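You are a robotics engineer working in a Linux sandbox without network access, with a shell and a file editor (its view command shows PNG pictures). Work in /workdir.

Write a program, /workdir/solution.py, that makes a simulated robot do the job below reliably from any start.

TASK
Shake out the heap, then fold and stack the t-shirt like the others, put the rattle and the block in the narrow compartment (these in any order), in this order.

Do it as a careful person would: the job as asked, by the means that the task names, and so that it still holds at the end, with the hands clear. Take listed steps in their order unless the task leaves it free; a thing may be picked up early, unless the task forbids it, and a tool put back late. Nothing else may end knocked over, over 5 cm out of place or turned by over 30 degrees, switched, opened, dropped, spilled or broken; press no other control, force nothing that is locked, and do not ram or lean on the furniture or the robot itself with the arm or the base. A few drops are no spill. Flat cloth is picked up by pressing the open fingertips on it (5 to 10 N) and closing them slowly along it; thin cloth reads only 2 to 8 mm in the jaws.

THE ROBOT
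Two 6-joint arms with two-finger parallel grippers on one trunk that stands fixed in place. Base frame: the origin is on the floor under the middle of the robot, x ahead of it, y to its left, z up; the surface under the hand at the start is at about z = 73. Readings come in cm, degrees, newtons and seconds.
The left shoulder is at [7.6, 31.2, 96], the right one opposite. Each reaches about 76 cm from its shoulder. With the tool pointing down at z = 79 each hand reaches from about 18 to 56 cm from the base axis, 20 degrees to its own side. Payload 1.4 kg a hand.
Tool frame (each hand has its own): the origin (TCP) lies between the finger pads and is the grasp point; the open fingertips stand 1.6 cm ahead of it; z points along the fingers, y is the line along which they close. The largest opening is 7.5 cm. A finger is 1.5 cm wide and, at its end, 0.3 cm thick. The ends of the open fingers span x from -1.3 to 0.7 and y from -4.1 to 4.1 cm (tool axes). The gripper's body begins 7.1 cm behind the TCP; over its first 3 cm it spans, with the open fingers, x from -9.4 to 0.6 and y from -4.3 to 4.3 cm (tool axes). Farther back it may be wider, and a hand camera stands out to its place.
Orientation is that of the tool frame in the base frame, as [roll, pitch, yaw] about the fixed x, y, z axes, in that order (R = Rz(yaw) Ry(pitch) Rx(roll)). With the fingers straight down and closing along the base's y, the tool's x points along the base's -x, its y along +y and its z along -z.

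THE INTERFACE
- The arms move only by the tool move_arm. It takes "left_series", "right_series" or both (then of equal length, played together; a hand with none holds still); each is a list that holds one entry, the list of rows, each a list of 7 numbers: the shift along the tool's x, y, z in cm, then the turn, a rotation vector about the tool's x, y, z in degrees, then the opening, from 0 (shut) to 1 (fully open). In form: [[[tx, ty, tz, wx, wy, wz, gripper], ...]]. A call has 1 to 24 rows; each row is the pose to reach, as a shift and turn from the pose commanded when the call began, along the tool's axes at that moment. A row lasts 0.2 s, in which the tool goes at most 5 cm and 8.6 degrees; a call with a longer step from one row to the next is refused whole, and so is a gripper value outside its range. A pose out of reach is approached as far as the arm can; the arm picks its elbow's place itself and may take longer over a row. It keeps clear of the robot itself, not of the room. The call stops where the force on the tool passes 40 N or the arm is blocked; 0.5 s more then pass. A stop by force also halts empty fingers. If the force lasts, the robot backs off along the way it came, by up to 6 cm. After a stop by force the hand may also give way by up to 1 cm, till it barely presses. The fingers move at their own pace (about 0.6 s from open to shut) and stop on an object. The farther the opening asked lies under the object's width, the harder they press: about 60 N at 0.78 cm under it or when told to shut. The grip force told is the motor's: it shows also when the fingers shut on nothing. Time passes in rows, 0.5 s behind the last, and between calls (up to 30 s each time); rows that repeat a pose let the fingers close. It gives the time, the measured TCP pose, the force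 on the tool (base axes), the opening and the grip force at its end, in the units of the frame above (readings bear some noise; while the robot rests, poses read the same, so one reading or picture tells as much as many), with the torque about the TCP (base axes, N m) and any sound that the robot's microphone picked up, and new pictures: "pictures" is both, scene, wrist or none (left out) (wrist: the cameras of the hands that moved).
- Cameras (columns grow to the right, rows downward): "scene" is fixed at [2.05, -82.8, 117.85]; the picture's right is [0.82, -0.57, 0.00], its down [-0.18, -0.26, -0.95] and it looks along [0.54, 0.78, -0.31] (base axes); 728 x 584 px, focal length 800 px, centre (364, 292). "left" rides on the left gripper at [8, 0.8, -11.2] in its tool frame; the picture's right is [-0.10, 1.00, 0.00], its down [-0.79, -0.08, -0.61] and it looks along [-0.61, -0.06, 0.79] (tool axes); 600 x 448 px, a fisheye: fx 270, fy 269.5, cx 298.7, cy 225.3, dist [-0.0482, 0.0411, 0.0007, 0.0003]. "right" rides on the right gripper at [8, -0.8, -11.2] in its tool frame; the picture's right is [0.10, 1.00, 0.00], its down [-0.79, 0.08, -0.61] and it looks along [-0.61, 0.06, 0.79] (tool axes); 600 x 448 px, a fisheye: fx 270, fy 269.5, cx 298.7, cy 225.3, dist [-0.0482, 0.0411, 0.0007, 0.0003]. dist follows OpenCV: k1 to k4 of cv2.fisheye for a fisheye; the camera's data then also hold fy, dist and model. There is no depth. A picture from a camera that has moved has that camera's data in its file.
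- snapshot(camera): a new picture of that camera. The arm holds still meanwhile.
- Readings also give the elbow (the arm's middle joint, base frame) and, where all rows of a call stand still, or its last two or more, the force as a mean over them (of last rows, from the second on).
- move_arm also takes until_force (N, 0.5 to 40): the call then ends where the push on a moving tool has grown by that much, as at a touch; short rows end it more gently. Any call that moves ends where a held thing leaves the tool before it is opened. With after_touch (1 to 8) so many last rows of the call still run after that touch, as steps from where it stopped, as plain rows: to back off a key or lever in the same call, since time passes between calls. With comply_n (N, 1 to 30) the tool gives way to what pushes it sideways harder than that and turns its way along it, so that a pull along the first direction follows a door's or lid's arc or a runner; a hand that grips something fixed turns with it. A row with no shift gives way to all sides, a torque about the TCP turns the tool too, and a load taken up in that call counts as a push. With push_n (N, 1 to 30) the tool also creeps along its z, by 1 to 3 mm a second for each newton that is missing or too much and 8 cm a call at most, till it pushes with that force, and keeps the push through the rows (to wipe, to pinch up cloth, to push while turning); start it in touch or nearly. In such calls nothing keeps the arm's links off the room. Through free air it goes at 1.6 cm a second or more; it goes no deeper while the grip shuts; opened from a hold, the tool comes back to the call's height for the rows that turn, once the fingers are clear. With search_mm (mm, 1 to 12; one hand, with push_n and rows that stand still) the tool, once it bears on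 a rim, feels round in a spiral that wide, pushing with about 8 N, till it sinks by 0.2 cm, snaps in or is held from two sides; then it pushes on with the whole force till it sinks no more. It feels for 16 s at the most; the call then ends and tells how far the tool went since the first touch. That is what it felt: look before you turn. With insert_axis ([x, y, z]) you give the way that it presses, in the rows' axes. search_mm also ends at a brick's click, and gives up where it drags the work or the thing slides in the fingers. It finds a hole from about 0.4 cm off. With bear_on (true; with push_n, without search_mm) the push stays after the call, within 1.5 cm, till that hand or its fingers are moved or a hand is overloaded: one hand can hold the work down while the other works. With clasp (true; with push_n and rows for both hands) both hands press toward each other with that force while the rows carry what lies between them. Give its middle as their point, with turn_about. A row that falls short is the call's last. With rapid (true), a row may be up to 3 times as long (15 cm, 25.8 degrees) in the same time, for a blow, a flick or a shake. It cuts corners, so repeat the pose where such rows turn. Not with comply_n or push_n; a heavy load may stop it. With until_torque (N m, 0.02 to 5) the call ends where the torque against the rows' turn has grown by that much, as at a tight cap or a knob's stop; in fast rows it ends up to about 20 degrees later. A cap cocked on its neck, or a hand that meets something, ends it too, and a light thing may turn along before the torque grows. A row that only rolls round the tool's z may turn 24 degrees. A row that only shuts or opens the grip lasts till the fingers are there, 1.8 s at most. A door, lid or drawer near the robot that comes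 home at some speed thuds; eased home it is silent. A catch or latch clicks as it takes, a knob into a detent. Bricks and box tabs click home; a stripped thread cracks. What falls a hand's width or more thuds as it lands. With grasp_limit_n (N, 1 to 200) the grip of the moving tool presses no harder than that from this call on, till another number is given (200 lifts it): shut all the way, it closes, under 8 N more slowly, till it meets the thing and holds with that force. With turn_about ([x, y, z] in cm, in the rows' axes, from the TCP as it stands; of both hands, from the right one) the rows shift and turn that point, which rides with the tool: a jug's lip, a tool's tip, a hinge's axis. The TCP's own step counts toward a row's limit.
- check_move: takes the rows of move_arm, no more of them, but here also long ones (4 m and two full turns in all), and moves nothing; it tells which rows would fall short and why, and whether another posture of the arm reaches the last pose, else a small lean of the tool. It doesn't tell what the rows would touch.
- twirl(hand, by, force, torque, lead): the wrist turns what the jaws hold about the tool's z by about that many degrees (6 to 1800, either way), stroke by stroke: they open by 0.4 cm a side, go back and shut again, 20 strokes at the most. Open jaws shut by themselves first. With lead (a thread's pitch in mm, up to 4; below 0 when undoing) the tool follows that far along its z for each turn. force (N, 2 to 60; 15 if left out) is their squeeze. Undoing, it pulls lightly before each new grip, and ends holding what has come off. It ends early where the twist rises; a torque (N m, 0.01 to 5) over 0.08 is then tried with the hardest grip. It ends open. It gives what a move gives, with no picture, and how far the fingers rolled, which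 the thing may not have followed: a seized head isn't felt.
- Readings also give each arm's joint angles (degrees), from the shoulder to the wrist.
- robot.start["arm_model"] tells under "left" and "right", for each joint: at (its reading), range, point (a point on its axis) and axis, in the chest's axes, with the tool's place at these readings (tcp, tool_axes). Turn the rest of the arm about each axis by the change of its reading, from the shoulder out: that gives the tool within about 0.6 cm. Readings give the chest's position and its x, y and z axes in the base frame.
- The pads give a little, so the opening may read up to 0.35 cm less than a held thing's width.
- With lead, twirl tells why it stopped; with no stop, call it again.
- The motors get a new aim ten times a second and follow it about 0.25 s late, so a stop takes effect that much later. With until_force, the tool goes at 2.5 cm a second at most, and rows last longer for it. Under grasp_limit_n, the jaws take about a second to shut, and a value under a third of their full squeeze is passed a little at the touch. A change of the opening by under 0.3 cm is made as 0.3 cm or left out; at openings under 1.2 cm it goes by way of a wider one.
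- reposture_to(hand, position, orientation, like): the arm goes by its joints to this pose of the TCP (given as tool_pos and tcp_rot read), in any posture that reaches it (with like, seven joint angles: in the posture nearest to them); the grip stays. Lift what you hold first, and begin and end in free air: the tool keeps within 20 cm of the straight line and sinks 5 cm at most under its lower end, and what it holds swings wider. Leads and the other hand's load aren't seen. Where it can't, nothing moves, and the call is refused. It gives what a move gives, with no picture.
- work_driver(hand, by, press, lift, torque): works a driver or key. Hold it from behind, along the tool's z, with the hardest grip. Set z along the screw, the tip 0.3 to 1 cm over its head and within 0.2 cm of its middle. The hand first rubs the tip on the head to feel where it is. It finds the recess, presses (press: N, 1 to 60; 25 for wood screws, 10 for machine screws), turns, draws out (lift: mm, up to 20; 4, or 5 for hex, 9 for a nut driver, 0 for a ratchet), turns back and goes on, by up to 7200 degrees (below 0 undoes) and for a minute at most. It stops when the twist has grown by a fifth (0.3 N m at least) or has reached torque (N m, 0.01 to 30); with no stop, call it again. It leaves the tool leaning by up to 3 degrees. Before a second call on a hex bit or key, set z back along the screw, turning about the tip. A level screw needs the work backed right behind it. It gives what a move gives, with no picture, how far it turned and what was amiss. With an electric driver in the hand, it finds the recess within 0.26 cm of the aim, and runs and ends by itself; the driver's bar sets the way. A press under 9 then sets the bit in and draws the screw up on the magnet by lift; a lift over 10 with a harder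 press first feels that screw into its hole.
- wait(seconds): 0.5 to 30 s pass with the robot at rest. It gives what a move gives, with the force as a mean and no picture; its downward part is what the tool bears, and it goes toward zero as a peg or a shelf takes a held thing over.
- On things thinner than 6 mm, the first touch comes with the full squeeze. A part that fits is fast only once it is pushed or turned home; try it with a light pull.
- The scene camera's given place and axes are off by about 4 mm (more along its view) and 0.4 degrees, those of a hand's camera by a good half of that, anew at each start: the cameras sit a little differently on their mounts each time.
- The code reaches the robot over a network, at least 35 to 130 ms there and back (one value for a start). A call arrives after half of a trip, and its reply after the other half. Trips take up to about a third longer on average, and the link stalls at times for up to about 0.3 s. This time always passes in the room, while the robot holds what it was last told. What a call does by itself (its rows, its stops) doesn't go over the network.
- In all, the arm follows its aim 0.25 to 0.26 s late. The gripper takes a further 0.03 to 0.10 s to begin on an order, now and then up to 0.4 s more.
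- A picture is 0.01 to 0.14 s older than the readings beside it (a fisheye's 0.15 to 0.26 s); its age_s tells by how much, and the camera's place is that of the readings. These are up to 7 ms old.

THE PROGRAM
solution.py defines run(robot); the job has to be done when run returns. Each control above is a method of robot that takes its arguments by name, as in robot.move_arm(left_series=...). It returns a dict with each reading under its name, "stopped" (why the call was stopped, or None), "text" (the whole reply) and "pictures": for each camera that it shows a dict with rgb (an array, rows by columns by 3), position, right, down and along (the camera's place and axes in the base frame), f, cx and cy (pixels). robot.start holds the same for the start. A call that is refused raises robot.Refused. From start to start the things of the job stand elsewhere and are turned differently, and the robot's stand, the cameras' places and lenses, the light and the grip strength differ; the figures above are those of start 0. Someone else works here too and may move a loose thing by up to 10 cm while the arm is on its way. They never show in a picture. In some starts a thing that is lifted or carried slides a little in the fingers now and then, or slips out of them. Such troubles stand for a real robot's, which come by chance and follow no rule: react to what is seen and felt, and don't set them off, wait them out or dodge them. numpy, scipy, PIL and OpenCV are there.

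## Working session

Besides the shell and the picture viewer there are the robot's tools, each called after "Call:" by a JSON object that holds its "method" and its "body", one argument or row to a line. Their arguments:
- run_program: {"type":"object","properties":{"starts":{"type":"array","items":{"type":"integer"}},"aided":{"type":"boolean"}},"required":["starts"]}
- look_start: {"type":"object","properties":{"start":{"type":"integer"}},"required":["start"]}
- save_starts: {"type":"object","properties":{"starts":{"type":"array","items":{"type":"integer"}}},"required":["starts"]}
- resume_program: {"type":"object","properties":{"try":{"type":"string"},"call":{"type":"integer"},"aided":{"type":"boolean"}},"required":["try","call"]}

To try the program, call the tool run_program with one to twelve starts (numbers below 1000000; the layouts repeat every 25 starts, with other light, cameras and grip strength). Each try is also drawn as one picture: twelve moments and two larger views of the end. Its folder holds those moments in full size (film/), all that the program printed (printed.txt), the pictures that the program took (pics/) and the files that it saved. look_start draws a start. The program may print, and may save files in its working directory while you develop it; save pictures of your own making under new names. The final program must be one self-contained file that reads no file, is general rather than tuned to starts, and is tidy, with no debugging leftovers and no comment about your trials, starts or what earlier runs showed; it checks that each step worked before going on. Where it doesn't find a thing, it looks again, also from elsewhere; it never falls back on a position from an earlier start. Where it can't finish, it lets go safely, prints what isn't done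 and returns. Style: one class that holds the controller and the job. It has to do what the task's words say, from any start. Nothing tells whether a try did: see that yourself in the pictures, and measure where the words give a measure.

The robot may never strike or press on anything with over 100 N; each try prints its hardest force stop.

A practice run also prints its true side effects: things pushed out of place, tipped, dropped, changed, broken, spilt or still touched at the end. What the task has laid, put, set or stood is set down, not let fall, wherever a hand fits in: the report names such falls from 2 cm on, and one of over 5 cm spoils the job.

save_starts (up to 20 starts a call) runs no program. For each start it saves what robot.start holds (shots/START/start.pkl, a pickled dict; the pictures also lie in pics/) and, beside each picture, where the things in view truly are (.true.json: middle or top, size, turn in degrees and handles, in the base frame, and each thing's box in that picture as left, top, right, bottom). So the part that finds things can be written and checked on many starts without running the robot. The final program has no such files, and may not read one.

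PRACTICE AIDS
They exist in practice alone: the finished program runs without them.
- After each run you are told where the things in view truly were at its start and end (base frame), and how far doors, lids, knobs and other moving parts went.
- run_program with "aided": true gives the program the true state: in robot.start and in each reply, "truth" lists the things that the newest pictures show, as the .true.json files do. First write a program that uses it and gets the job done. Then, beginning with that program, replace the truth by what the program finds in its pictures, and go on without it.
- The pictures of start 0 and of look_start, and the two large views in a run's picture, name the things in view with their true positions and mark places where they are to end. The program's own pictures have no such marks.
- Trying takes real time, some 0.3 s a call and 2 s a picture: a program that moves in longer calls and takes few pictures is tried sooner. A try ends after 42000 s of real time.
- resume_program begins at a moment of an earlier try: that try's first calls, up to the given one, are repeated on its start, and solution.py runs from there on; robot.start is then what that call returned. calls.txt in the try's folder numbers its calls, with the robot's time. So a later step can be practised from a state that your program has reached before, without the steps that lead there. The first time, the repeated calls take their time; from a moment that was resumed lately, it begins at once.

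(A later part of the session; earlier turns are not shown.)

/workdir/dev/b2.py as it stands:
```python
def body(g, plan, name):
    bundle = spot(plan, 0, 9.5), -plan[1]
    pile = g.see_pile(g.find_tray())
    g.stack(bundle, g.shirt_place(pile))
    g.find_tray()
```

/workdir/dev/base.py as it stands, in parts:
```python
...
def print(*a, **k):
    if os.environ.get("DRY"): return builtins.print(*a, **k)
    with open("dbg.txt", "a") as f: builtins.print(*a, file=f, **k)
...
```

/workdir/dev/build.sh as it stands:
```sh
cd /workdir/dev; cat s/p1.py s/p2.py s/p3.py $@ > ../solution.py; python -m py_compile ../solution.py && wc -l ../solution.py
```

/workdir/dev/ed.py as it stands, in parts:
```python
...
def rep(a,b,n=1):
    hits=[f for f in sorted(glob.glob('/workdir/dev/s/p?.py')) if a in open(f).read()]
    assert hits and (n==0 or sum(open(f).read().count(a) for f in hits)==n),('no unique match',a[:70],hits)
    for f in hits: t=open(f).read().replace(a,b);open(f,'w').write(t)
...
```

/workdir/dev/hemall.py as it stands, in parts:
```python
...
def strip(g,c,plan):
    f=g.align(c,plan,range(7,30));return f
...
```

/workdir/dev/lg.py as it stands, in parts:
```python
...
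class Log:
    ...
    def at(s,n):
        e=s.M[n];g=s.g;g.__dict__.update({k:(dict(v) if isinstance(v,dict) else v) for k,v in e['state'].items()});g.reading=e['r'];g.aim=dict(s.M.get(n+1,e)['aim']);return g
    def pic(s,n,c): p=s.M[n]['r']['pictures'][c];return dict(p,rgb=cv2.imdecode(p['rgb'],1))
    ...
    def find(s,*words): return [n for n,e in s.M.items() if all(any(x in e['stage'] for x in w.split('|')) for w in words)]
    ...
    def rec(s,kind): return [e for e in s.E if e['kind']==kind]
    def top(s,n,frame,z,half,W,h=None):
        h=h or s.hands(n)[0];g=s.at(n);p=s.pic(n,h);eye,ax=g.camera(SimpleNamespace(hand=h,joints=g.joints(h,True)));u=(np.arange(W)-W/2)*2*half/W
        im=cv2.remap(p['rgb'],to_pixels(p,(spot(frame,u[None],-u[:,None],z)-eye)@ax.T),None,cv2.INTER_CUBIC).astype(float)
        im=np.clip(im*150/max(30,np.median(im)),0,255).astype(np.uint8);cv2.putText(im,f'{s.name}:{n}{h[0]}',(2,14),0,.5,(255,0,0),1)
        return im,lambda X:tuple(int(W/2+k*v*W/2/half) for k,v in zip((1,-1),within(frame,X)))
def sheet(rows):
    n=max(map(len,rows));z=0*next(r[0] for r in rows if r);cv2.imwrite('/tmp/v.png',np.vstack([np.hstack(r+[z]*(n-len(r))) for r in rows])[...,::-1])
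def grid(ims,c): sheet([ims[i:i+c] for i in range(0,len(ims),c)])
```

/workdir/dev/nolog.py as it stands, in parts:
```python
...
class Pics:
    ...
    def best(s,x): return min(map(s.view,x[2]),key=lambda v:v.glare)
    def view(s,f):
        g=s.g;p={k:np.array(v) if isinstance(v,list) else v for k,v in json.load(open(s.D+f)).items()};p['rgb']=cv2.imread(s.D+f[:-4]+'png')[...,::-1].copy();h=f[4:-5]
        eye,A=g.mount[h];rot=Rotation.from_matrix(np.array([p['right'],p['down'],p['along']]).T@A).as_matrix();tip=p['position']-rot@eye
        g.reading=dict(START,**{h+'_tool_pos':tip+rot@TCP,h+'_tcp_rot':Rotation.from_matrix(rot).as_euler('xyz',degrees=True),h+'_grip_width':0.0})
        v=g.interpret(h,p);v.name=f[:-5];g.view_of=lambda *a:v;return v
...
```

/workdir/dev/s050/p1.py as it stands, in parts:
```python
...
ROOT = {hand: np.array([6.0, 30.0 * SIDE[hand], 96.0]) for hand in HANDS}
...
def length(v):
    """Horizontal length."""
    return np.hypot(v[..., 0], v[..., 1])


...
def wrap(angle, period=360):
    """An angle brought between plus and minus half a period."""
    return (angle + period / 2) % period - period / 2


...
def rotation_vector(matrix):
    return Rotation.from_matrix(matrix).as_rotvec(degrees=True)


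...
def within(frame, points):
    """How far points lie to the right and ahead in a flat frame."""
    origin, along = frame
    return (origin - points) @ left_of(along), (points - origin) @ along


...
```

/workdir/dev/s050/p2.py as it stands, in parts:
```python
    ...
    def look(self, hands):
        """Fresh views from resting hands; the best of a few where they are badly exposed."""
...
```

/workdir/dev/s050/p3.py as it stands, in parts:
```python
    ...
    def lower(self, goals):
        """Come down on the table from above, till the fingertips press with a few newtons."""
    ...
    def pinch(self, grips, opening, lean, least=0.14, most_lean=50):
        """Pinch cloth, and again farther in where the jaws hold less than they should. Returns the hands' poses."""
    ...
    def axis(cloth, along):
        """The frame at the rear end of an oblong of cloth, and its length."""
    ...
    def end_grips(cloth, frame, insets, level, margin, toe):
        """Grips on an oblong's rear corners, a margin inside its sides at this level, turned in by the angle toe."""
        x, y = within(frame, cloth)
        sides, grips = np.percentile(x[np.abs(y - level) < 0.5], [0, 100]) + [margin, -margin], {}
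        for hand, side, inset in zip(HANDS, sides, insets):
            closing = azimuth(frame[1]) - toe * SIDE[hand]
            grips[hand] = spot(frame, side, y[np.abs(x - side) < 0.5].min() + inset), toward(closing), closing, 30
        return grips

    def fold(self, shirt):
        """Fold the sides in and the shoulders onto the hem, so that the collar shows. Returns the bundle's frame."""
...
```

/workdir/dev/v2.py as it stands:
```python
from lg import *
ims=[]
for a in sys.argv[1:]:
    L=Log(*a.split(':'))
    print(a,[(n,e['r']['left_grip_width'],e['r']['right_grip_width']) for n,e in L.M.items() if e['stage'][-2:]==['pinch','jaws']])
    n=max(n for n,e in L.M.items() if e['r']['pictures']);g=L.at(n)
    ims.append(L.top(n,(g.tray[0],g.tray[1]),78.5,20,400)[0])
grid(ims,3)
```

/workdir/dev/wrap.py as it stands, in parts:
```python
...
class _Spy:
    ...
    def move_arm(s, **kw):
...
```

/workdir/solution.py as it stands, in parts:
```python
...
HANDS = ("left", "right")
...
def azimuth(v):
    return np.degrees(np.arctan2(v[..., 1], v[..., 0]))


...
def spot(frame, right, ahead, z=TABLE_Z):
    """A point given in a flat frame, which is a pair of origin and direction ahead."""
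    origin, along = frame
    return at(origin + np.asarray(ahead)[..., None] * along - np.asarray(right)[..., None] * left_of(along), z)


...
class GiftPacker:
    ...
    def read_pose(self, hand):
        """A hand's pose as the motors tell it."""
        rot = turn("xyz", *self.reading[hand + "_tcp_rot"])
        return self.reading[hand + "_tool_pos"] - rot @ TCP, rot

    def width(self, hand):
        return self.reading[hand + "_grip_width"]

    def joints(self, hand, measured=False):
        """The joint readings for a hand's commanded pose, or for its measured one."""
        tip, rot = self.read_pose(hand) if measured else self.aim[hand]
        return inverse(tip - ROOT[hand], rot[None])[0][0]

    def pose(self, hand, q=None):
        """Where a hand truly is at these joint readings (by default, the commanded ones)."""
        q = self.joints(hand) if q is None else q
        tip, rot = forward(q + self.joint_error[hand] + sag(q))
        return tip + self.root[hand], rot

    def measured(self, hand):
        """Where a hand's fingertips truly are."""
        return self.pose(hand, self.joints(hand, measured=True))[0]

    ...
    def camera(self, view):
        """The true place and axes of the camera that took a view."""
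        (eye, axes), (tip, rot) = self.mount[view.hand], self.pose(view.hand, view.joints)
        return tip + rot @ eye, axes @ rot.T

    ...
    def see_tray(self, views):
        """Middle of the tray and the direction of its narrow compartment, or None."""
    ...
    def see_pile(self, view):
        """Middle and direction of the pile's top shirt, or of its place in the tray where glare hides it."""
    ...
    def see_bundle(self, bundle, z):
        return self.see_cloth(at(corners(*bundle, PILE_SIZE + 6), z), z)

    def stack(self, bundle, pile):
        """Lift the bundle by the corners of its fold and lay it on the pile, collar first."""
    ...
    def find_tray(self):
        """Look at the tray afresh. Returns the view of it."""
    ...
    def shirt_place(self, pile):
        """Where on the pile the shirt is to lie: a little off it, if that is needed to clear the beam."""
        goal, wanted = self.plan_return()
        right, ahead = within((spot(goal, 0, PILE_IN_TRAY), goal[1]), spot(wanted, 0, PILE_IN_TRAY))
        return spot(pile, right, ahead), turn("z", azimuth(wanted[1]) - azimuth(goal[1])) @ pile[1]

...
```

```bash
cd /workdir/dev; sed -n 185,218p ../solution.py; sed -n 354,386p ../solution.py; cat > v4.py <<'E'
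from lg import *
for a in sys.argv[1:]:
    L=Log(*a.split(':'));P=L.rec('pinch');lo=L.find('stack','lower')[0]
    lean=lambda r:round(float(np.degrees(np.arccos(-r[2,2]))),1)
    print(a,'goal',[(t.round(1),lean(r),azimuth(r[:,2]).round(0)) for t,r in P[0]['out'].values()] if P else None)
    for n in (lo-1,lo,lo+1):
        g=L.at(n);print('  ',n,[(g.measured(h).round(1),lean(g.read_pose(h)[1]),lean(g.aim[h][1]),lean(g.pose(h,g.joints(h,True))[1]),g.reading[h+'_force'][2]) for h in HANDS[:1]], g.reading['left_joint angles'])
E
python v4.py 051:629 045:619 043:619 047:619 039:534
```

```text
def forward(q):
    """Pose of an ideal arm's hand, from the arm's root."""
    q2, q3, q4 = np.radians(np.cumsum(q[1:4]) - [0, 90, 180])
    out = 2 + 26.4 * np.sin(q2) + 24.5 * np.cos(q3) + 6 * np.sin(q3) - 7.4 * np.sin(q4)
    up = 26.4 * np.cos(q2) - 24.5 * np.sin(q3) + 6 * np.cos(q3) - 7.4 * np.cos(q4)
    rot = turn("yz", np.degrees(q4), q[0]) @ turn("zx", q[5], q[4]) @ DOWN
    return toward(q[0]) * out + UP * up - rot @ WRIST, rot


def inverse(tips, rots):
    """Joint angles of an ideal arm for a stack of poses, and whether the arm is long enough."""
    wrist = tips + rots @ WRIST
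    yaw = np.arctan2(wrist[:, 1], wrist[:, 0])
    c, s, m = np.cos(yaw)[:, None], np.sin(yaw)[:, None], rots @ DOWN
    out, side, up = c * m[:, 0] + s * m[:, 1], c * m[:, 1] - s * m[:, 0], m[:, 2]
    pitch = np.arctan2(out[:, 2], up[:, 2])
    roll, spin = np.arcsin(np.clip(-side[:, 2], -1, 1)), np.arctan2(side[:, 0], side[:, 1])
    r, z = length(wrist) - 2 + 7.4 * np.sin(pitch), wrist[:, 2] + 7.4 * np.cos(pitch)
    upper, lower = 26.4, np.hypot(24.5, 6)
    stretch = (r * r + z * z - upper ** 2 - lower ** 2) / (2 * upper * lower)
    bend = np.arccos(np.clip(stretch, -1, 1))
    q2 = np.arctan2(r, z) - np.arctan2(lower * np.sin(bend), upper + lower * np.cos(bend))
    q3 = bend + np.arctan2(6, 24.5)
    q = np.degrees(np.stack([yaw, q2, q3, wrap(pitch - q2 - q3 + np.pi, 2 * np.pi), roll, spin], 1))
    return q, (np.abs(stretch) < 0.945) & (length(wrist) > 11)


def sag(q):
    """How far the joints give under the arm's weight, which their readings don't show."""
    q = np.radians(q.T)
    return np.array([0 * q[0], 0.7 * np.sin(q[1]), 0 * q[2], np.sin(q[1] + q[2] + q[3]),
                     -0.6 * np.sin(q[4]), 0 * q[5]]).T


    def pose(self, hand, q=None):
        """Where a hand truly is at these joint readings (by default, the commanded ones)."""
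        q = self.joints(hand) if q is None else q
        tip, rot = forward(q + self.joint_error[hand] + sag(q))
        return tip + self.root[hand], rot

    def measured(self, hand):
        """Where a hand's fingertips truly are."""
        return self.pose(hand, self.joints(hand, measured=True))[0]

    def room(self, hand, tips, rots):
        """For a stack of true poses: joint readings, the arm's balls, and their clearance."""
        true_q, reached = inverse(tips - self.root[hand], rots)
        q = true_q - self.joint_error[hand] - sag(true_q)
        balls = self.root[hand] + arm_balls(tips - self.root[hand], rots, true_q)
        gap = balls[..., 2] - TABLE_Z - 0.5
        from_shoulder = np.linalg.norm(balls[:, CAMERA_BALL] - ROOT[hand], axis=1) - 11
        gap[:, CAMERA_BALL] = np.minimum(gap[:, CAMERA_BALL], from_shoulder)
        boxes = [(*BEAM, 3.8)]
        if self.table is not None:
            gap = np.minimum(gap, self.from_wall(balls) - 1.0)
        if self.tray is not None:
            axes = turn("z", azimuth(self.tray[1]))
            boxes += [(spot(self.tray, 0, 0), axes, [*TRAY_SIZE / 2, 3.5], 0.7),
                      (spot(self.tray, 0, PILE_IN_TRAY), axes, [*PILE_SIZE / 2, 4.5 + 3.5 * self.stacked], 0.7)]
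        boxes += [(middle, turn("z", azimuth(along)), TOYS[name].size / 2, 0.7)
                  for name, (middle, along) in self.toys.items()]
        for middle, axes, half, margin in boxes:
            beyond = np.maximum(np.abs((balls - middle) @ axes) - half, 0)
            gap = np.minimum(gap, np.linalg.norm(beyond, axis=2) - margin)
        reached &= np.all((q >= JOINT_LOW) & (q <= JOINT_HIGH), 1)
        return q, balls, np.where(reached, (gap - BALL_RADII)[:, len(FINGER_BALLS):].min(1), -99.0)

051:629 goal [(array([ 49.7, -15.1,  73.5]), 42.0, -58.0), (array([ 57.4, -23.6,  73.5]), 6.0, 122.0)]
   7 [(array([ 50. , -15.1,  80.9]), 44.5, 44.3, 42.2, 0.0)] [44.3, 58.6, 0.0, 60.7, 16.9, 81.2, -13.2]
   8 [(array([ 50.9, -16.1,  73.9]), 51.6, 44.3, 49.1, 5.7)] [44.4, 65.5, 0.0, 68.9, -5.4, 81.2, -13.8]
   9 [(array([ 51. , -15.7,  74.1]), 51.4, 44.3, 48.9, 4.0)] [44.2, 64.7, 0.0, 69.9, -5.5, 81.8, -14.0]
045:619 goal [(array([ 48.7, -14.4,  73.5]), 42.0, -51.0), (array([ 57.8, -21.8,  73.5]), 2.0, -56.0)]
   8 [(array([ 49. , -14.2,  80.8]), 45.0, 44.6, 42.4, 0.6)] [45.3, 53.0, 0.0, 71.6, 10.6, 85.4, -4.9]
   9 [(array([ 49.6, -15.3,  73.9]), 51.2, 44.6, 48.5, 5.0)] [45.7, 60.9, 0.0, 78.0, -10.0, 85.7, -4.9]
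   10 [(array([ 49.6, -14.7,  73.6]), 50.5, 44.6, 47.7, 4.3)] [45.5, 60.8, 0.0, 78.4, -9.5, 86.4, -5.3]
043:619 goal None
   8 [(array([ 48.7, -14. ,  80.7]), 48.6, 48.6, 46.0, 0.2)] [44.3, 50.7, 0.0, 78.6, 2.7, 80.8, -9.2]
   9 [(array([ 49.1, -14.8,  73.9]), 54.2, 48.6, 51.4, 4.0)] [44.6, 59.2, 0.0, 84.0, -16.9, 80.9, -9.3]
   10 [(array([ 49.1, -14.5,  73.5]), 53.9, 48.6, 51.1, 4.1)] [44.4, 59.5, 0.0, 84.2, -17.1, 80.9, -9.6]
047:619 goal [(array([ 49.1, -13.7,  73.5]), 42.0, -77.0), (array([ 59.9, -22.7,  73.5]), 30.0, -17.0)]
   7 [(array([ 49.3, -13.6,  80.8]), 44.4, 44.4, 42.0, 0.0)] [40.6, 57.7, 0.0, 61.3, 22.3, 66.2, -29.0]
   8 [(array([ 50.2, -14.6,  73.9]), 49.9, 44.4, 47.4, 3.4)] [40.7, 63.9, 0.0, 69.6, 1.4, 66.0, -29.3]
   9 [(array([ 50.5, -14.6,  74.1]), 50.8, 44.4, 48.2, 2.8)] [40.4, 63.7, 0.0, 70.1, 0.1, 65.7, -29.6]
039:534 goal [(array([55. ,  4.8, 73.5]), 14.0, -17.0), (array([ 45.1, -14.3,  73.5]), 14.0, 46.0)]
   166 [(array([51.6, -1. , 80.7]), 49.2, 49.3, 45.8, 0.2)] [26.1, 44.4, 0.0, 87.6, 11.4, 54.5, -38.7]
   167 [(array([52.7, -1.6, 73.7]), 53.7, 49.3, 50.1, 5.5)] [25.8, 53.6, 0.0, 92.3, -8.3, 53.3, -39.6]
   168 [(array([53.2, -1.6, 73.9]), 54.1, 49.3, 50.5, 4.5)] [25.8, 53.6, 0.0, 92.4, -9.5, 54.0, -39.8]
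```

```bash
cd /workdir/dev; md5sum ../solution.py; diff -r s s050 && echo same; cat ed.py; grep -n "end_grips" s/*.py; cat > v5.py <<'E'
from lg import *
R=pickle.load(open('/tmp/sp.pkl','rb'))
A=np.array([r[3][0] for r in R])
for lo,hi in ((0,45),(45,50),(50,54),(54,58),(58,70)):
    m=(A[:,4]>=lo)&(A[:,4]<hi);print(lo,hi,m.sum(),np.percentile(A[m,0],[0,25,50]).round(2).tolist(),'lean',np.median(A[m,1]).round(0),'F',np.median(A[m,3]),sorted({int(r[1])%25 for r,k in zip(R,m) if k}))
for lo,hi in ((0,35),(35,40),(40,45),(45,49),(49,70)):
    m=(A[:,1]>=lo)&(A[:,1]<hi);print('lean',lo,hi,m.sum(),np.percentile(A[m,0],[0,25,50]).round(2).tolist(),sorted({int(r[1])%25 for r,k in zip(R,m) if k}))
E
python v5.py
```

```text
f9f9c30454d51f5e63e15f0b7591e2fa  ../solution.py
same
import glob
def rep(a,b,n=1):
    hits=[f for f in sorted(glob.glob('/workdir/dev/s/p?.py')) if a in open(f).read()]
    assert hits and (n==0 or sum(open(f).read().count(a) for f in hits)==n),('no unique match',a[:70],hits)
    for f in hits: t=open(f).read().replace(a,b);open(f,'w').write(t)
def fn(name,new):
    import re
    for f in sorted(glob.glob('/workdir/dev/s/p?.py')):
        L=open(f).read().split('\n')
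        for i,l in enumerate(L):
            m=re.match(r'( *)def %s\('%name,l)
            if m:
                j=i+1
                while j<len(L) and (not L[j].strip() or L[j].startswith(m[1]+' ')): j+=1
                while not L[j-1].strip(): j-=1
                if '@staticmethod' in L[i-1]: i-=1
                open(f,'w').write('\n'.join(L[:i]+(new.strip('\n').split('\n') if new else [])+L[j+(not new):]));return
    raise Exception('no fn '+name)
s/p3.py:375:    def end_grips(cloth, frame, insets, level, margin, toe):
s/p3.py:389:            grips = self.end_grips(cloth, top, (3.8, 3.8), 5.3, 2.2, 20)
s/p3.py:411:        held = self.pinch(self.end_grips(cloth, fold, (4.4, 4.7), 3.5, 2.5, 0), 0.9, 33, least=0.5, most_lean=42)
0 45 28 [0.61, 0.66, 0.7] lean 37.0 F 10.9 [0, 2, 3, 7, 11, 14, 21, 24]
45 50 32 [0.63, 0.68, 0.72] lean 36.0 F 10.1 [0, 1, 5, 9, 12, 17, 18, 22, 23]
50 54 8 [0.52, 0.62, 0.66] lean 38.0 F 8.05 [1, 9, 16]
54 58 3 [0.29, 0.52, 0.74] lean 51.0 F 5.7 [9, 13, 15]
58 70 41 [0.17, 0.62, 0.66] lean 50.0 F 5.5 [4, 6, 8, 10, 13, 15, 19, 20]
lean 0 35 2 [0.61, 0.65, 0.69] [14, 23]
lean 35 40 63 [0.52, 0.66, 0.7] [0, 1, 2, 3, 5, 7, 11, 12, 14, 16, 17, 18, 21, 22, 23, 24]
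lean 40 45 1 [0.74, 0.74, 0.74] [9]
lean 45 49 20 [0.51, 0.67, 0.7] [4, 8, 9, 10, 15, 19, 20]
lean 49 70 26 [0.17, 0.57, 0.66] [4, 6, 9, 13, 15, 19]
```

```bash
cd /workdir/dev; python - <<'E'
from ed import *
rep('''    def end_grips(cloth, frame, insets, level, margin, toe):
        """Grips on an oblong's rear corners, a margin inside its sides at this level, turned in by the angle toe."""''','''    def end_grips(cloth, frame, insets, level, margins, toe):
        """Grips on an oblong's rear corners, by margins inside its sides at this level, turned in by the angle toe."""''')
rep("[0, 100]) + [margin, -margin], {}","[0, 100]) + [margins[0], -margins[1]], {}")
rep("(3.8, 3.8), 5.3, 2.2, 20)","(3.8, 3.8), 5.3, (2.2, 2.2), 20)")
rep('''        held = self.pinch(self.end_grips(cloth, fold, (4.4, 4.7), 3.5, 2.5, 0), 0.9, 33, least=0.5, most_lean=42)
''','''        stretched = np.clip((length(fold[0] - ROOT["left"]) - 58) / 8, 0, 0.7)
        grips = self.end_grips(cloth, fold, (4.4, 4.7), 3.5, (2.5 + stretched, 2.5), 0)
        held = self.pinch(grips, 0.9, 33, least=0.5, most_lean=42)
''')
E
python mkres2.py b2.py 050:629:120:150 >/dev/null && bash build.sh wrap.py var.py
```

```text
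1798 ../solution.py
```

Call:
{"method": "resume_program", "body": {
  "try": "050_start629",
  "call": 120
}}

```text
start 629: the program ran to its end; ended at 292 s after 19 calls; force stops 0; side effects: gift tray was pushed out of place; picture: runs/052_start629/film.png
truly, at the start (base frame, cm): green baby t-shirt middle [35.3, -29.7, 75.3], its own corners (two of the hem, then the upper outer ends) [[26.6, -27.1, 73.2], [29.8, -35.7, 74.5], [35.8, -40.1, 74.1], [37.2, -19.2, 73.1]], the middle of its top edge [43.0, -38.0, 74.5], 24% lying open; rattle middle [70.5, -25.7, 74.6], turned -153.0 degrees; narrow compartment top [28.4, -63.4, 73.6], turned -127.0 degrees; block middle [71.0, 4.5, 74.9], turned -92.0 degrees; folded baby t-shirt middle [14.0, -53.0, 76.6], turned -126.0 degrees; folded baby t-shirt middle [15.0, -52.7, 74.6], turned -128.0 degrees; wooden gift tray middle [18.1, -55.6, 74.3], turned -127.0 degrees
truly, at the end (base frame, cm): green baby t-shirt middle [29.4, -39.7, 78.8], its own corners (two of the hem, then the upper outer ends) [[36.0, -40.2, 78.4], [33.8, -42.5, 78.3], [36.3, -41.5, 78.4], [33.4, -34.9, 78.5]], the middle of its top edge [40.3, -39.3, 77.2], 32% lying open; rattle middle [11.0, -79.2, 74.6], turned 120.0 degrees; narrow compartment top [47.2, -42.1, 73.6], turned -100.0 degrees; block middle [71.0, 4.5, 74.9], turned -92.0 degrees; folded baby t-shirt middle [29.6, -39.3, 76.6], turned -99.0 degrees; folded baby t-shirt middle [29.8, -39.1, 74.6], turned -102.0 degrees; wooden gift tray middle [34.5, -39.8, 74.3], turned -100.0 degrees
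truly, parts that move: light switch rocker turns from -7 (shut) to 7 (open) degrees: -7 at the start, -7 to -7 on the way, -7 at the end
```

```bash
cd /workdir/dev; cp final_050.py ../solution.py; python v2.py 051:629 052:629; python v4.py 052:629
```

```text
051:629 [(9, 0.56, 0.68)]
052:629 [(8, 0.52, 0.64)]
052:629 goal [(array([ 50.1, -14.7,  73.5]), 42.0, -78.0), (array([ 58.9, -24.8,  73.5]), 30.0, -23.0)]
   6 [(array([ 50.1, -14.7,  80.7]), 43.8, 43.8, 41.9, 0.1)] [40.9, 64.2, 0.0, 49.1, 28.7, 66.5, -32.2]
   7 [(array([ 50.8, -15.2,  73.8]), 48.8, 43.8, 46.7, 5.3)] [40.8, 68.5, 0.0, 59.8, 7.7, 66.2, -32.7]
   8 [(array([ 51.3, -15.4,  74.1]), 49.8, 43.8, 47.7, 2.7)] [40.6, 68.6, 0.0, 59.7, 6.6, 66.0, -33.3]
```

View /tmp/v.png

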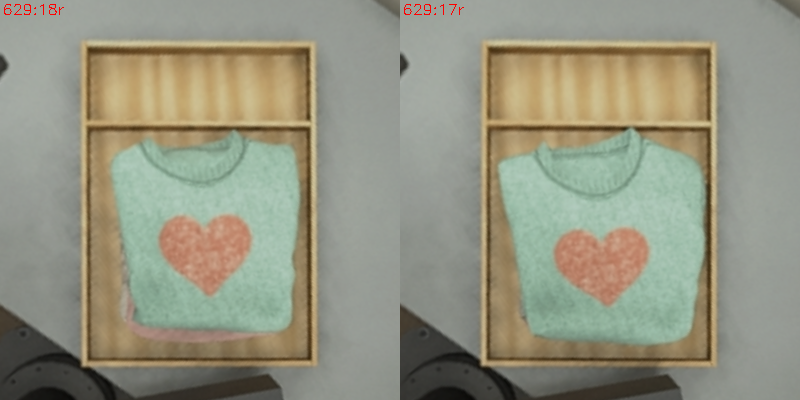

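```bash
cd /workdir/dev; cp s050/p?.py s/; for d in s02[6-9] s03? s041; do echo $d $(grep -h "0.9, 33" $d/p3.py | sed 's/.*0.9, 33//'); done; cat > v6.py <<'E'
from lg import *
ims=[]
for a in sys.argv[1:]:
    L=Log(*a.split(':'))
    w=[(e['r']['left_grip_width'],e['r']['right_grip_width']) for n,e in L.M.items() if 'stack' in e['stage'] and e['stage'][-2:]==['pinch','jaws']]
    last=max(L.find('stack'));n=min(n for n,e in L.M.items() if n>last and 'look' in e['stage']);g=L.at(n)
    im=L.top(n,(g.tray[0],g.tray[1]),78.5,20,340)[0];cv2.putText(im,str(w),(2,330),0,.5,(255,0,0),1);ims.append(im)
grid(ims,4)
E
python v6.py 029:86 028:322 029:83 028:79 029:87 034:160 033:141 032:129
python - <<'E'
import glob,os
import numpy as np
# second pinches in unlogged runs: look(0.8), ..., lower(~2.2), jaws, rise(~1.6), lower, jaws, lift(~6)
for d in sorted(glob.glob('/workdir/runs/0*_start[46]??')):
    if os.path.exists(d+'/log2.pkl') or int(d.split('/')[3][:3])<35: continue
    t=np.diff([0]+[float(l.split()[1]) for l in open(d+'/calls.txt') if l.strip()])
    for i in range(80,len(t)-9):
        x=t[i:i+9]
        if 2<x[0]<2.6 and x[1]<2.4 and 1.1<x[2]<1.9 and 2<x[3]<2.6 and x[4]<2.4 and x[5]>5 and (2.8<x[7]<4.2 or 2.8<x[6]<4.2) : print(d[14:],i+1,x.round(1).tolist())
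E
```

```text
s026
s027
s028
s029 , 0.19)
s030 , 0.5)
s031 , 0.5)
s032 , 0.5)
s033 , 0.5)
s034 , 0.5)
s035 , 0.5)
s041 , 0.5)
050_start629 128 [2.2, 1.2, 1.6, 2.3, 1.2, 6.0, 1.1, 3.2, 1.0]
```

View /tmp/v.png

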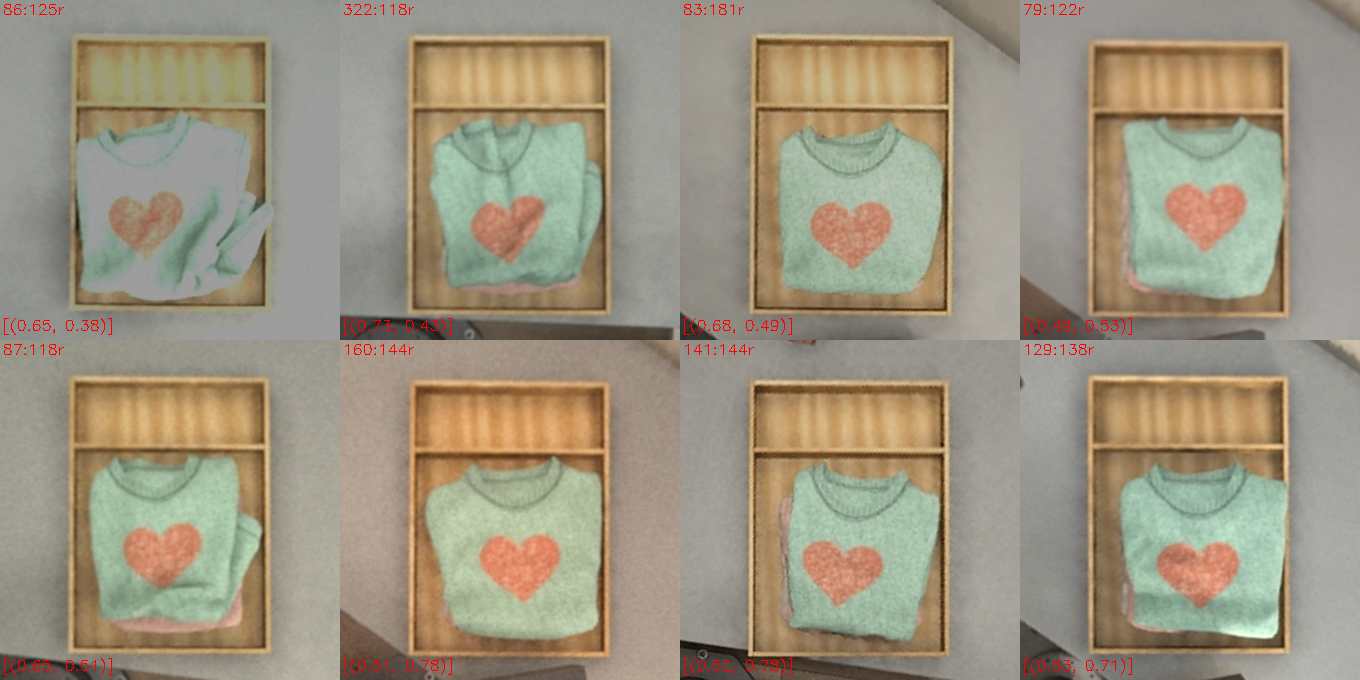

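```bash
cd /workdir/dev; cat > mk3.py <<'E'
from nolog import *
import base64,subprocess
P=Pics('050','629');g=P.g
for x in P.G[P.first:]:
    if int(x[2][0][:3])<=150:
        v=P.best(x);t=g.see_tray([v])
        if t is not None and length(g.camera(v)[0]-t[0])<25: g.tray=t
v=P.view('150_right.json');pile=g.shirt_place(g.see_pile(v))
v=P.view('153_right.json');bundle=spot(P.plan,0,9.5),-P.plan[1];cloth=g.see_bundle(bundle,74.5)
print(pile,len(cloth))
open('b3.py','w').write('''
_D=pickle.loads(base64.b64decode(%r))
def body(g, plan, name):
    print('first pinch', [g.width(h) for h in HANDS])
    pile, bundle, cloth = _D
    def pinch(grips, opening, lean, least, most_lean):
        goals = {h: (at(g.measured(h), 73.5), g.pose(h, g.joints(h, True))[1]) for h in HANDS}
        return goals
    g.see_bundle = lambda *a: cloth
    g.pinch = pinch
    for h in HANDS:
        tip, rot = g.aim[h]; out = at(tip - ROOT[h], 0)
    g.stack(bundle, pile)
    g.find_tray()
'''%base64.b64encode(pickle.dumps((pile,bundle,cloth.astype('f4')))))
E
python mk3.py; grep -n "aim_in_doubt" ../solution.py; sed -n 539,558p ../solution.py; sed -n 576,585p ../solution.py
```

```text
(array([ 29.9, -39.5,  73. ]), array([ 1. , -0.1,  0. ])) 5113
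325:        self.aim_in_doubt = False
436:            self.aim_in_doubt |= bool(cut or short)
536:        if self.aim_in_doubt and any([self.regain(hand) for hand in goals]):
    def regain(self, hand):
        """If a free hand isn't where it was sent, as may happen after a cut move, count on from where it is."""
        (tip, rot), read = self.aim[hand], self.read_pose(hand)
        astray = np.linalg.norm(read[0] - tip) > 1 or np.linalg.norm(rotation_vector(read[1] @ rot.T)) > 2
        if astray:
            self.aim[hand] = read
        return astray

    def ease(self, hand):
        """Back an arm away from whatever it has come too close to."""
        for _ in range(4):
            q = self.joints(hand) + np.stack(combinations(*[(0, -5, 5)] * 4, [0], [0]), 1)
            tips, rots = map(np.array, zip(*(self.pose(hand, joints) for joints in q)))
            _, balls, gap = self.room(hand, tips, rots)
            score = (np.minimum(arms_gap(balls, self.balls(OTHER[hand])), 7) + np.minimum(gap, 0.5)
                     + np.minimum(tips[:, 2] - tips[0, 2], 0) - 0.05 * np.linalg.norm(tips - tips[0], axis=1))
            if score.argmax() == 0:
                break
            self.drive({hand: q[[score.argmax()]]}, 2.5)

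    def jaws(self, hands, opening):
        """Open or shut the jaws where the hands stand."""
        self.opening.update({hand: opening for hand in hands})
        self.send({hand: [self.aim[hand]] for hand in hands})

    def settle(self, tips):
        """Make up for the soft joints, so that the fingertips rest where they should."""
        self.trace([{hand: (self.pose(hand)[0] + np.clip(tip - self.measured(hand), -1.2, 1.2), self.pose(hand)[1])
                     for hand, tip in tips.items()}])
```

```bash
cd /workdir/dev; python - <<'E'
from lg import *
import base64
L=Log('051','629');g=L.at(9);g.aim=dict(L.M[9]['aim']);g.aim=L.M[9]['aim']
A=L.M[9]['aim'];off={h:(A[h][0]-g.read_pose(h)[0],A[h][1]@g.read_pose(h)[1].T) for h in HANDS}
print({h:(o[0],rotation_vector(o[1])) for h,o in off.items()})
t=open('b3.py').read()
t=t.replace("def body(g, plan, name):","_O=pickle.loads(base64.b64decode(%r))\ndef body(g, plan, name):\n    g.aim={h:(g.aim[h][0]+_O[h][0],_O[h][1]@g.aim[h][1]) for h in HANDS}"%base64.b64encode(pickle.dumps(off)))
t=t.replace("(at(g.measured(h), 73.5), g.pose(h, g.joints(h, True))[1])","(at(g.measured(h), 73.5), g.pose(h)[1])").replace("    for h in HANDS:\n        tip, rot = g.aim[h]; out = at(tip - ROOT[h], 0)\n","")
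t=t.replace("    g.see_bundle = lambda *a: cloth","    g.see_bundle = lambda *a: cloth.astype(float)\n    g.robot.move_arm(left_series=[[[0,0,0,0,0,0,0]]],right_series=[[[0,0,0,0,0,0,0]]],pictures='wrist')")
open('b3.py','w').write(t)
E
python mkres2.py b3.py 050:629:129:153 >/dev/null; sed -i '/robot.reposture_to/d' var.py; bash build.sh wrap.py var.py; tail -22 var.py | cut -c1-170
```

```text
{'left': (array([-2.4,  1.7, -3.7]), array([ 4.5,  5.9, -0.4])), 'right': (array([-2.5, -0.3, -2.7]), array([-0.5,  5.1, -0. ]))}
1805 ../solution.py
_D=pickle.loads(base64.b64decode(b'gASVO/EAAAAAAACMFm51bXB5Ll9jb3JlLm11bHRpYXJyYXmUjAxfcmVjb25zdHJ1Y3SUk5SMBW51bXB5lIwHbmRhcnJheZSTlEsAhZRDAWKUh5RSlChLAUsDhZRoA4wFZHR5cGW
_O=pickle.loads(base64.b64decode(b'gASVvgEAAAAAAAB9lCiMBGxlZnSUjBZudW1weS5fY29yZS5tdWx0aWFycmF5lIwMX3JlY29uc3RydWN0lJOUjAVudW1weZSMB25kYXJyYXmUk5RLAIWUQwFilIeUUpQoSwFLA4W
def body(g, plan, name):
    g.aim={h:(g.aim[h][0]+_O[h][0],_O[h][1]@g.aim[h][1]) for h in HANDS}
    print('first pinch', [g.width(h) for h in HANDS])
    pile, bundle, cloth = _D
    def pinch(grips, opening, lean, least, most_lean):
        goals = {h: (at(g.measured(h), 73.5), g.pose(h)[1]) for h in HANDS}
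        return goals
    g.see_bundle = lambda *a: cloth.astype(float)
    g.robot.move_arm(left_series=[[[0,0,0,0,0,0,0]]],right_series=[[[0,0,0,0,0,0,0]]],pictures='wrist')
    g.pinch = pinch
    g.stack(bundle, pile)
    g.find_tray()

def run(robot):
    _S=_ALL[min(_ALL,key=lambda c:abs(c-robot.start['clock']))]
    for n in "align pinch turn_over".split(): _watch(n)
    spy=_Spy(robot);spy.start=_S['start'];spy.put(kind="start",r=spy.start);spy.put(kind="plan_shirt",out=_S['plan']);g=spy.g=GiftPacker(spy)
    g.__dict__.update(_S['state']);g.reading=robot.start;g.aim={h:g.read_pose(h) for h in HANDS};g.opening=dict.fromkeys(HANDS,0.0)
    try: body(g,_S['plan'],_S['name'])
    except Exception: print(traceback.format_exc()[-500:])
```

Call:
{"method": "resume_program", "body": {
  "try": "050_start629",
  "call": 129
}}

```text
start 629: the program ran to its end; ended at 298 s after 10 calls; force stops 0; side effects: gift tray was pushed out of place; picture: runs/053_start629/film.png
truly, at the start (base frame, cm): green baby t-shirt middle [35.3, -29.7, 75.3], its own corners (two of the hem, then the upper outer ends) [[26.6, -27.1, 73.2], [29.8, -35.7, 74.5], [35.8, -40.1, 74.1], [37.2, -19.2, 73.1]], the middle of its top edge [43.0, -38.0, 74.5], 24% lying open; rattle middle [70.5, -25.7, 74.6], turned -153.0 degrees; narrow compartment top [28.4, -63.4, 73.6], turned -127.0 degrees; block middle [71.0, 4.5, 74.9], turned -92.0 degrees; folded baby t-shirt middle [14.0, -53.0, 76.6], turned -126.0 degrees; folded baby t-shirt middle [15.0, -52.7, 74.6], turned -128.0 degrees; wooden gift tray middle [18.1, -55.6, 74.3], turned -127.0 degrees
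truly, at the end (base frame, cm): green baby t-shirt middle [28.1, -40.5, 79.2], its own corners (two of the hem, then the upper outer ends) [[37.0, -37.5, 79.9], [30.2, -42.4, 79.5], [34.7, -42.7, 78.8], [34.7, -36.9, 78.0]], the middle of its top edge [39.3, -40.6, 77.8], 31% lying open; rattle middle [11.0, -79.2, 74.6], turned 120.0 degrees; narrow compartment top [47.2, -42.1, 73.6], turned -100.0 degrees; block middle [71.0, 4.5, 74.9], turned -92.0 degrees; folded baby t-shirt middle [29.6, -39.3, 76.6], turned -99.0 degrees; folded baby t-shirt middle [29.8, -39.1, 74.6], turned -102.0 degrees; wooden gift tray middle [34.5, -39.8, 74.3], turned -100.0 degrees
truly, parts that move: light switch rocker turns from -7 (shut) to 7 (open) degrees: -7 at the start, -7 to -7 on the way, -7 at the end
first pinch [0.2, 0.8]
```

```bash
cd /workdir/dev; cp final_050.py ../solution.py; python - <<'E'
from lg import *
L=Log('053','629');M=Log('051','629')
g=L.at(1)
for h in HANDS: print(h,g.measured(h),g.reading[h+'_tcp_rot'],g.reading[h+'_force'],g.reading[h+'_joint angles'],np.degrees(np.arccos(-g.read_pose(h)[1][2,2])),azimuth(g.read_pose(h)[1][:,2]))
n=max(n for n,e in L.M.items() if e['r']['pictures']);g=L.at(n)
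r=lambda im:cv2.resize(im,(600,448))
top=cv2.copyMakeBorder(L.top(n,(g.tray[0],g.tray[1]),78.5,20,448)[0],0,0,76,76,0)
k=[n for n,e in L.M.items() if 'scene' in e['r']['pictures']]
sheet([[r(L.pic(1,'left')['rgb']),r(L.pic(1,'right')['rgb']),top],[r(M.pic(9,'left')['rgb']),r(L.pic(k[0],'left')['rgb']),r(L.pic(k[0],'scene')['rgb'])]])
E
```

```text
left [ 51.4 -14.1  73.8] [168.6, 48.6, 96.2] [0.4, 0.9, 4.1] [40.1, 66.1, 0.0, 65.7, 2.4, 68.6, -29.4] 49.58908540514847 -68.75413469001352
right [ 60.9 -23.6  73.9] [178.2, 40.5, 160.9] [-0.1, 0.8, 5.2] [10.4, 53.5, 0.0, 88.2, 0.9, 107.0, 23.1] 40.53309108224878 -16.32966445862897
```

View /tmp/v.png

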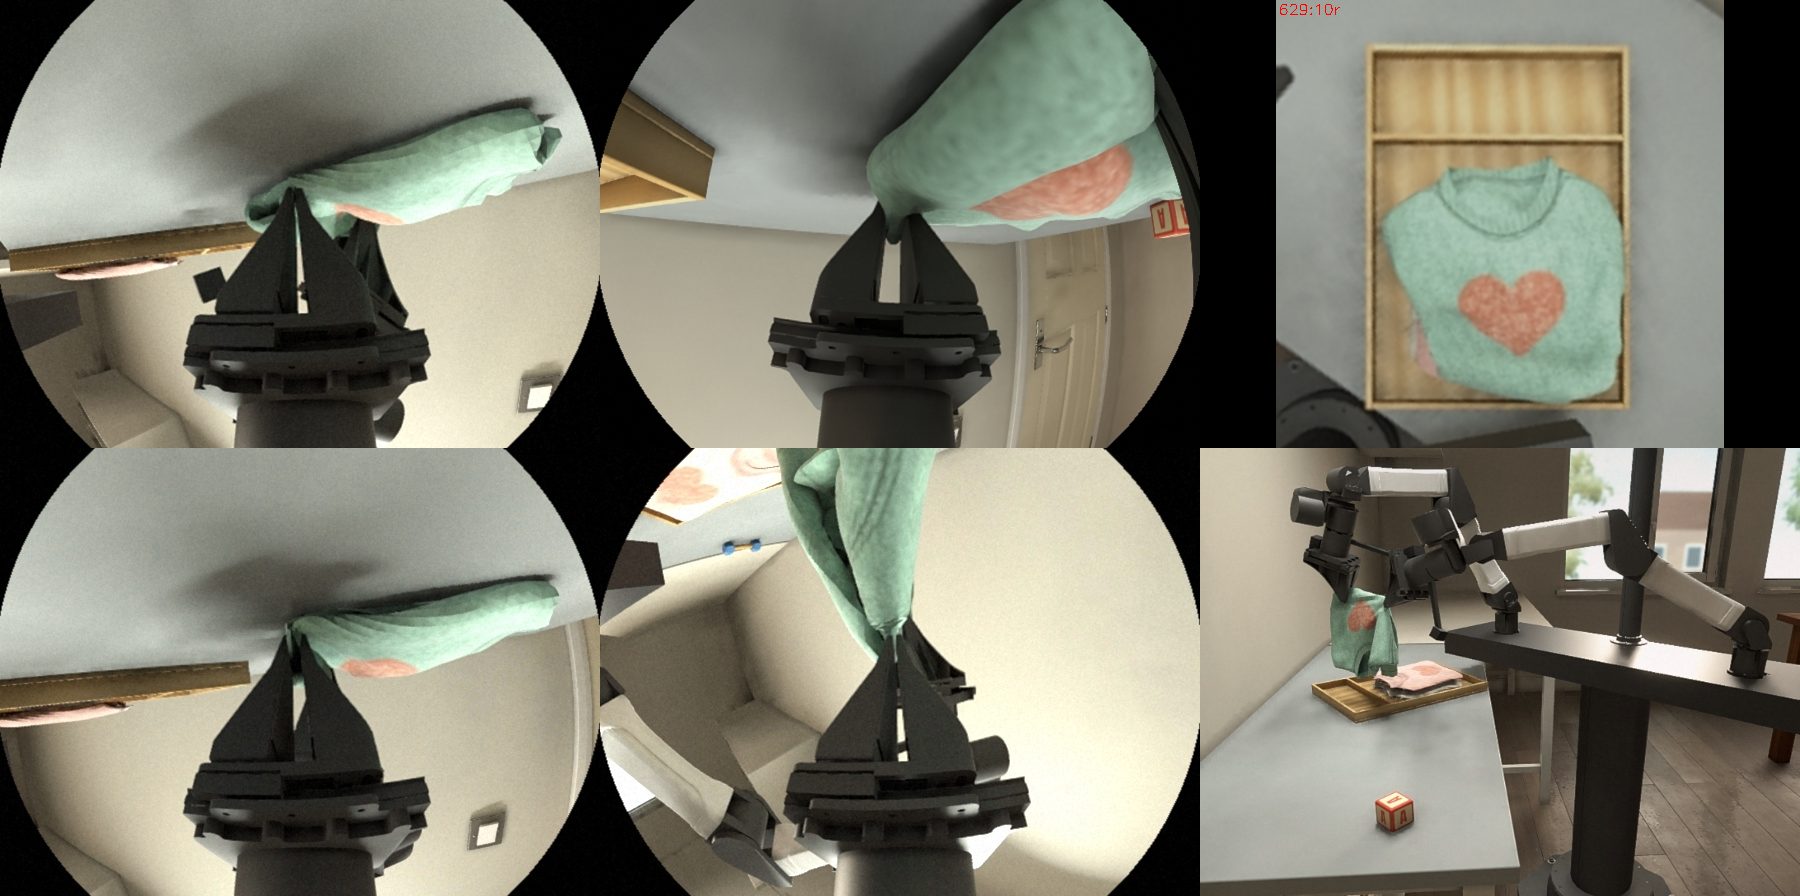

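```bash
cd /workdir/dev; python - <<'E'
from nolog import *
P=Pics('050','629');g=P.g
L=Log('053','629');gg=L.at(1);g.tray=gg.tray
v=P.view('153_right.json');bundle=spot(P.plan,0,9.5),-P.plan[1];cloth=g.see_bundle(bundle,74.5)
fold,size=g.axis(cloth,bundle[1]);print('fold',fold[0],azimuth(fold[1]),size,azimuth(bundle[1]))
x,y=within(fold,cloth);print('sides',np.percentile(x[np.abs(y-3.5)<.5],[0,100]))
grips=g.end_grips(cloth,fold,(4.4,4.7),3.5,2.5,0);print({h:np.array(within(fold,q[0])) for h,q in grips.items()})
im,px=P.top(v,(spot(fold,0,6),fold[1]),74.5,14,700)
for c,(run,ns) in zip([(255,0,0),(0,0,255),(0,200,255)],(('053',(1,)),('051',(8,9)),('052',(7,8)))):
    L=Log(run,'629')
    for n in ns:
        G=L.at(n)
        for h in HANDS:
            tip,rot=G.pose(h,G.joints(h,True));w=G.width(h)/2
            print(run,n,h,np.array(within(fold,tip)),'closing off',wrap(azimuth(rot[:,1])-azimuth(fold[1]),180).round(0),'tilt',(rot[2,1]*57.3*np.sign(rot[:,1]@fold[1])).round(1),'z',tip[2].round(1),G.width(h))
            for s in (-1,1): cv2.circle(im,px(tip+s*w*rot[:,1]),5,c,-1)
for h in HANDS: cv2.drawMarker(im,px(grips[h][0]),(0,0,0))
sheet([[im]])
E
```

```text
fold [ 52.8 -20.9   0. ] 42.0161076851181 20.77615582593985 40.0
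sides [-8.1  8.2]
{'left': array([-5.6,  4.7]), 'right': array([5.7, 4.7])}
053 1 left [-6.   3.6] closing off -25.0 tilt 3.7 z 73.8 0.2
053 1 right [7.5 4.2] closing off 30.0 tilt 4.0 z 73.9 0.8
051 8 left [-4.8  1.8] closing off -10.0 tilt 2.0 z 73.9 6.8
051 8 right [5.2 1.9] closing off -10.0 tilt 3.5 z 73.3 6.72
051 9 left [-5.1  2.2] closing off -10.0 tilt 2.6 z 74.1 0.56
051 9 right [5.7 2.5] closing off -10.0 tilt 4.6 z 73.5 0.68
052 7 left [-5.5  2.3] closing off -30.0 tilt 3.6 z 73.8 6.8
052 7 right [7.7 3.1] closing off 25.0 tilt 3.5 z 73.7 6.72
052 8 left [-5.   2.6] closing off -30.0 tilt 4.6 z 74.1 0.52
052 8 right [7.3 3.8] closing off 25.0 tilt 4.2 z 73.9 0.64
```

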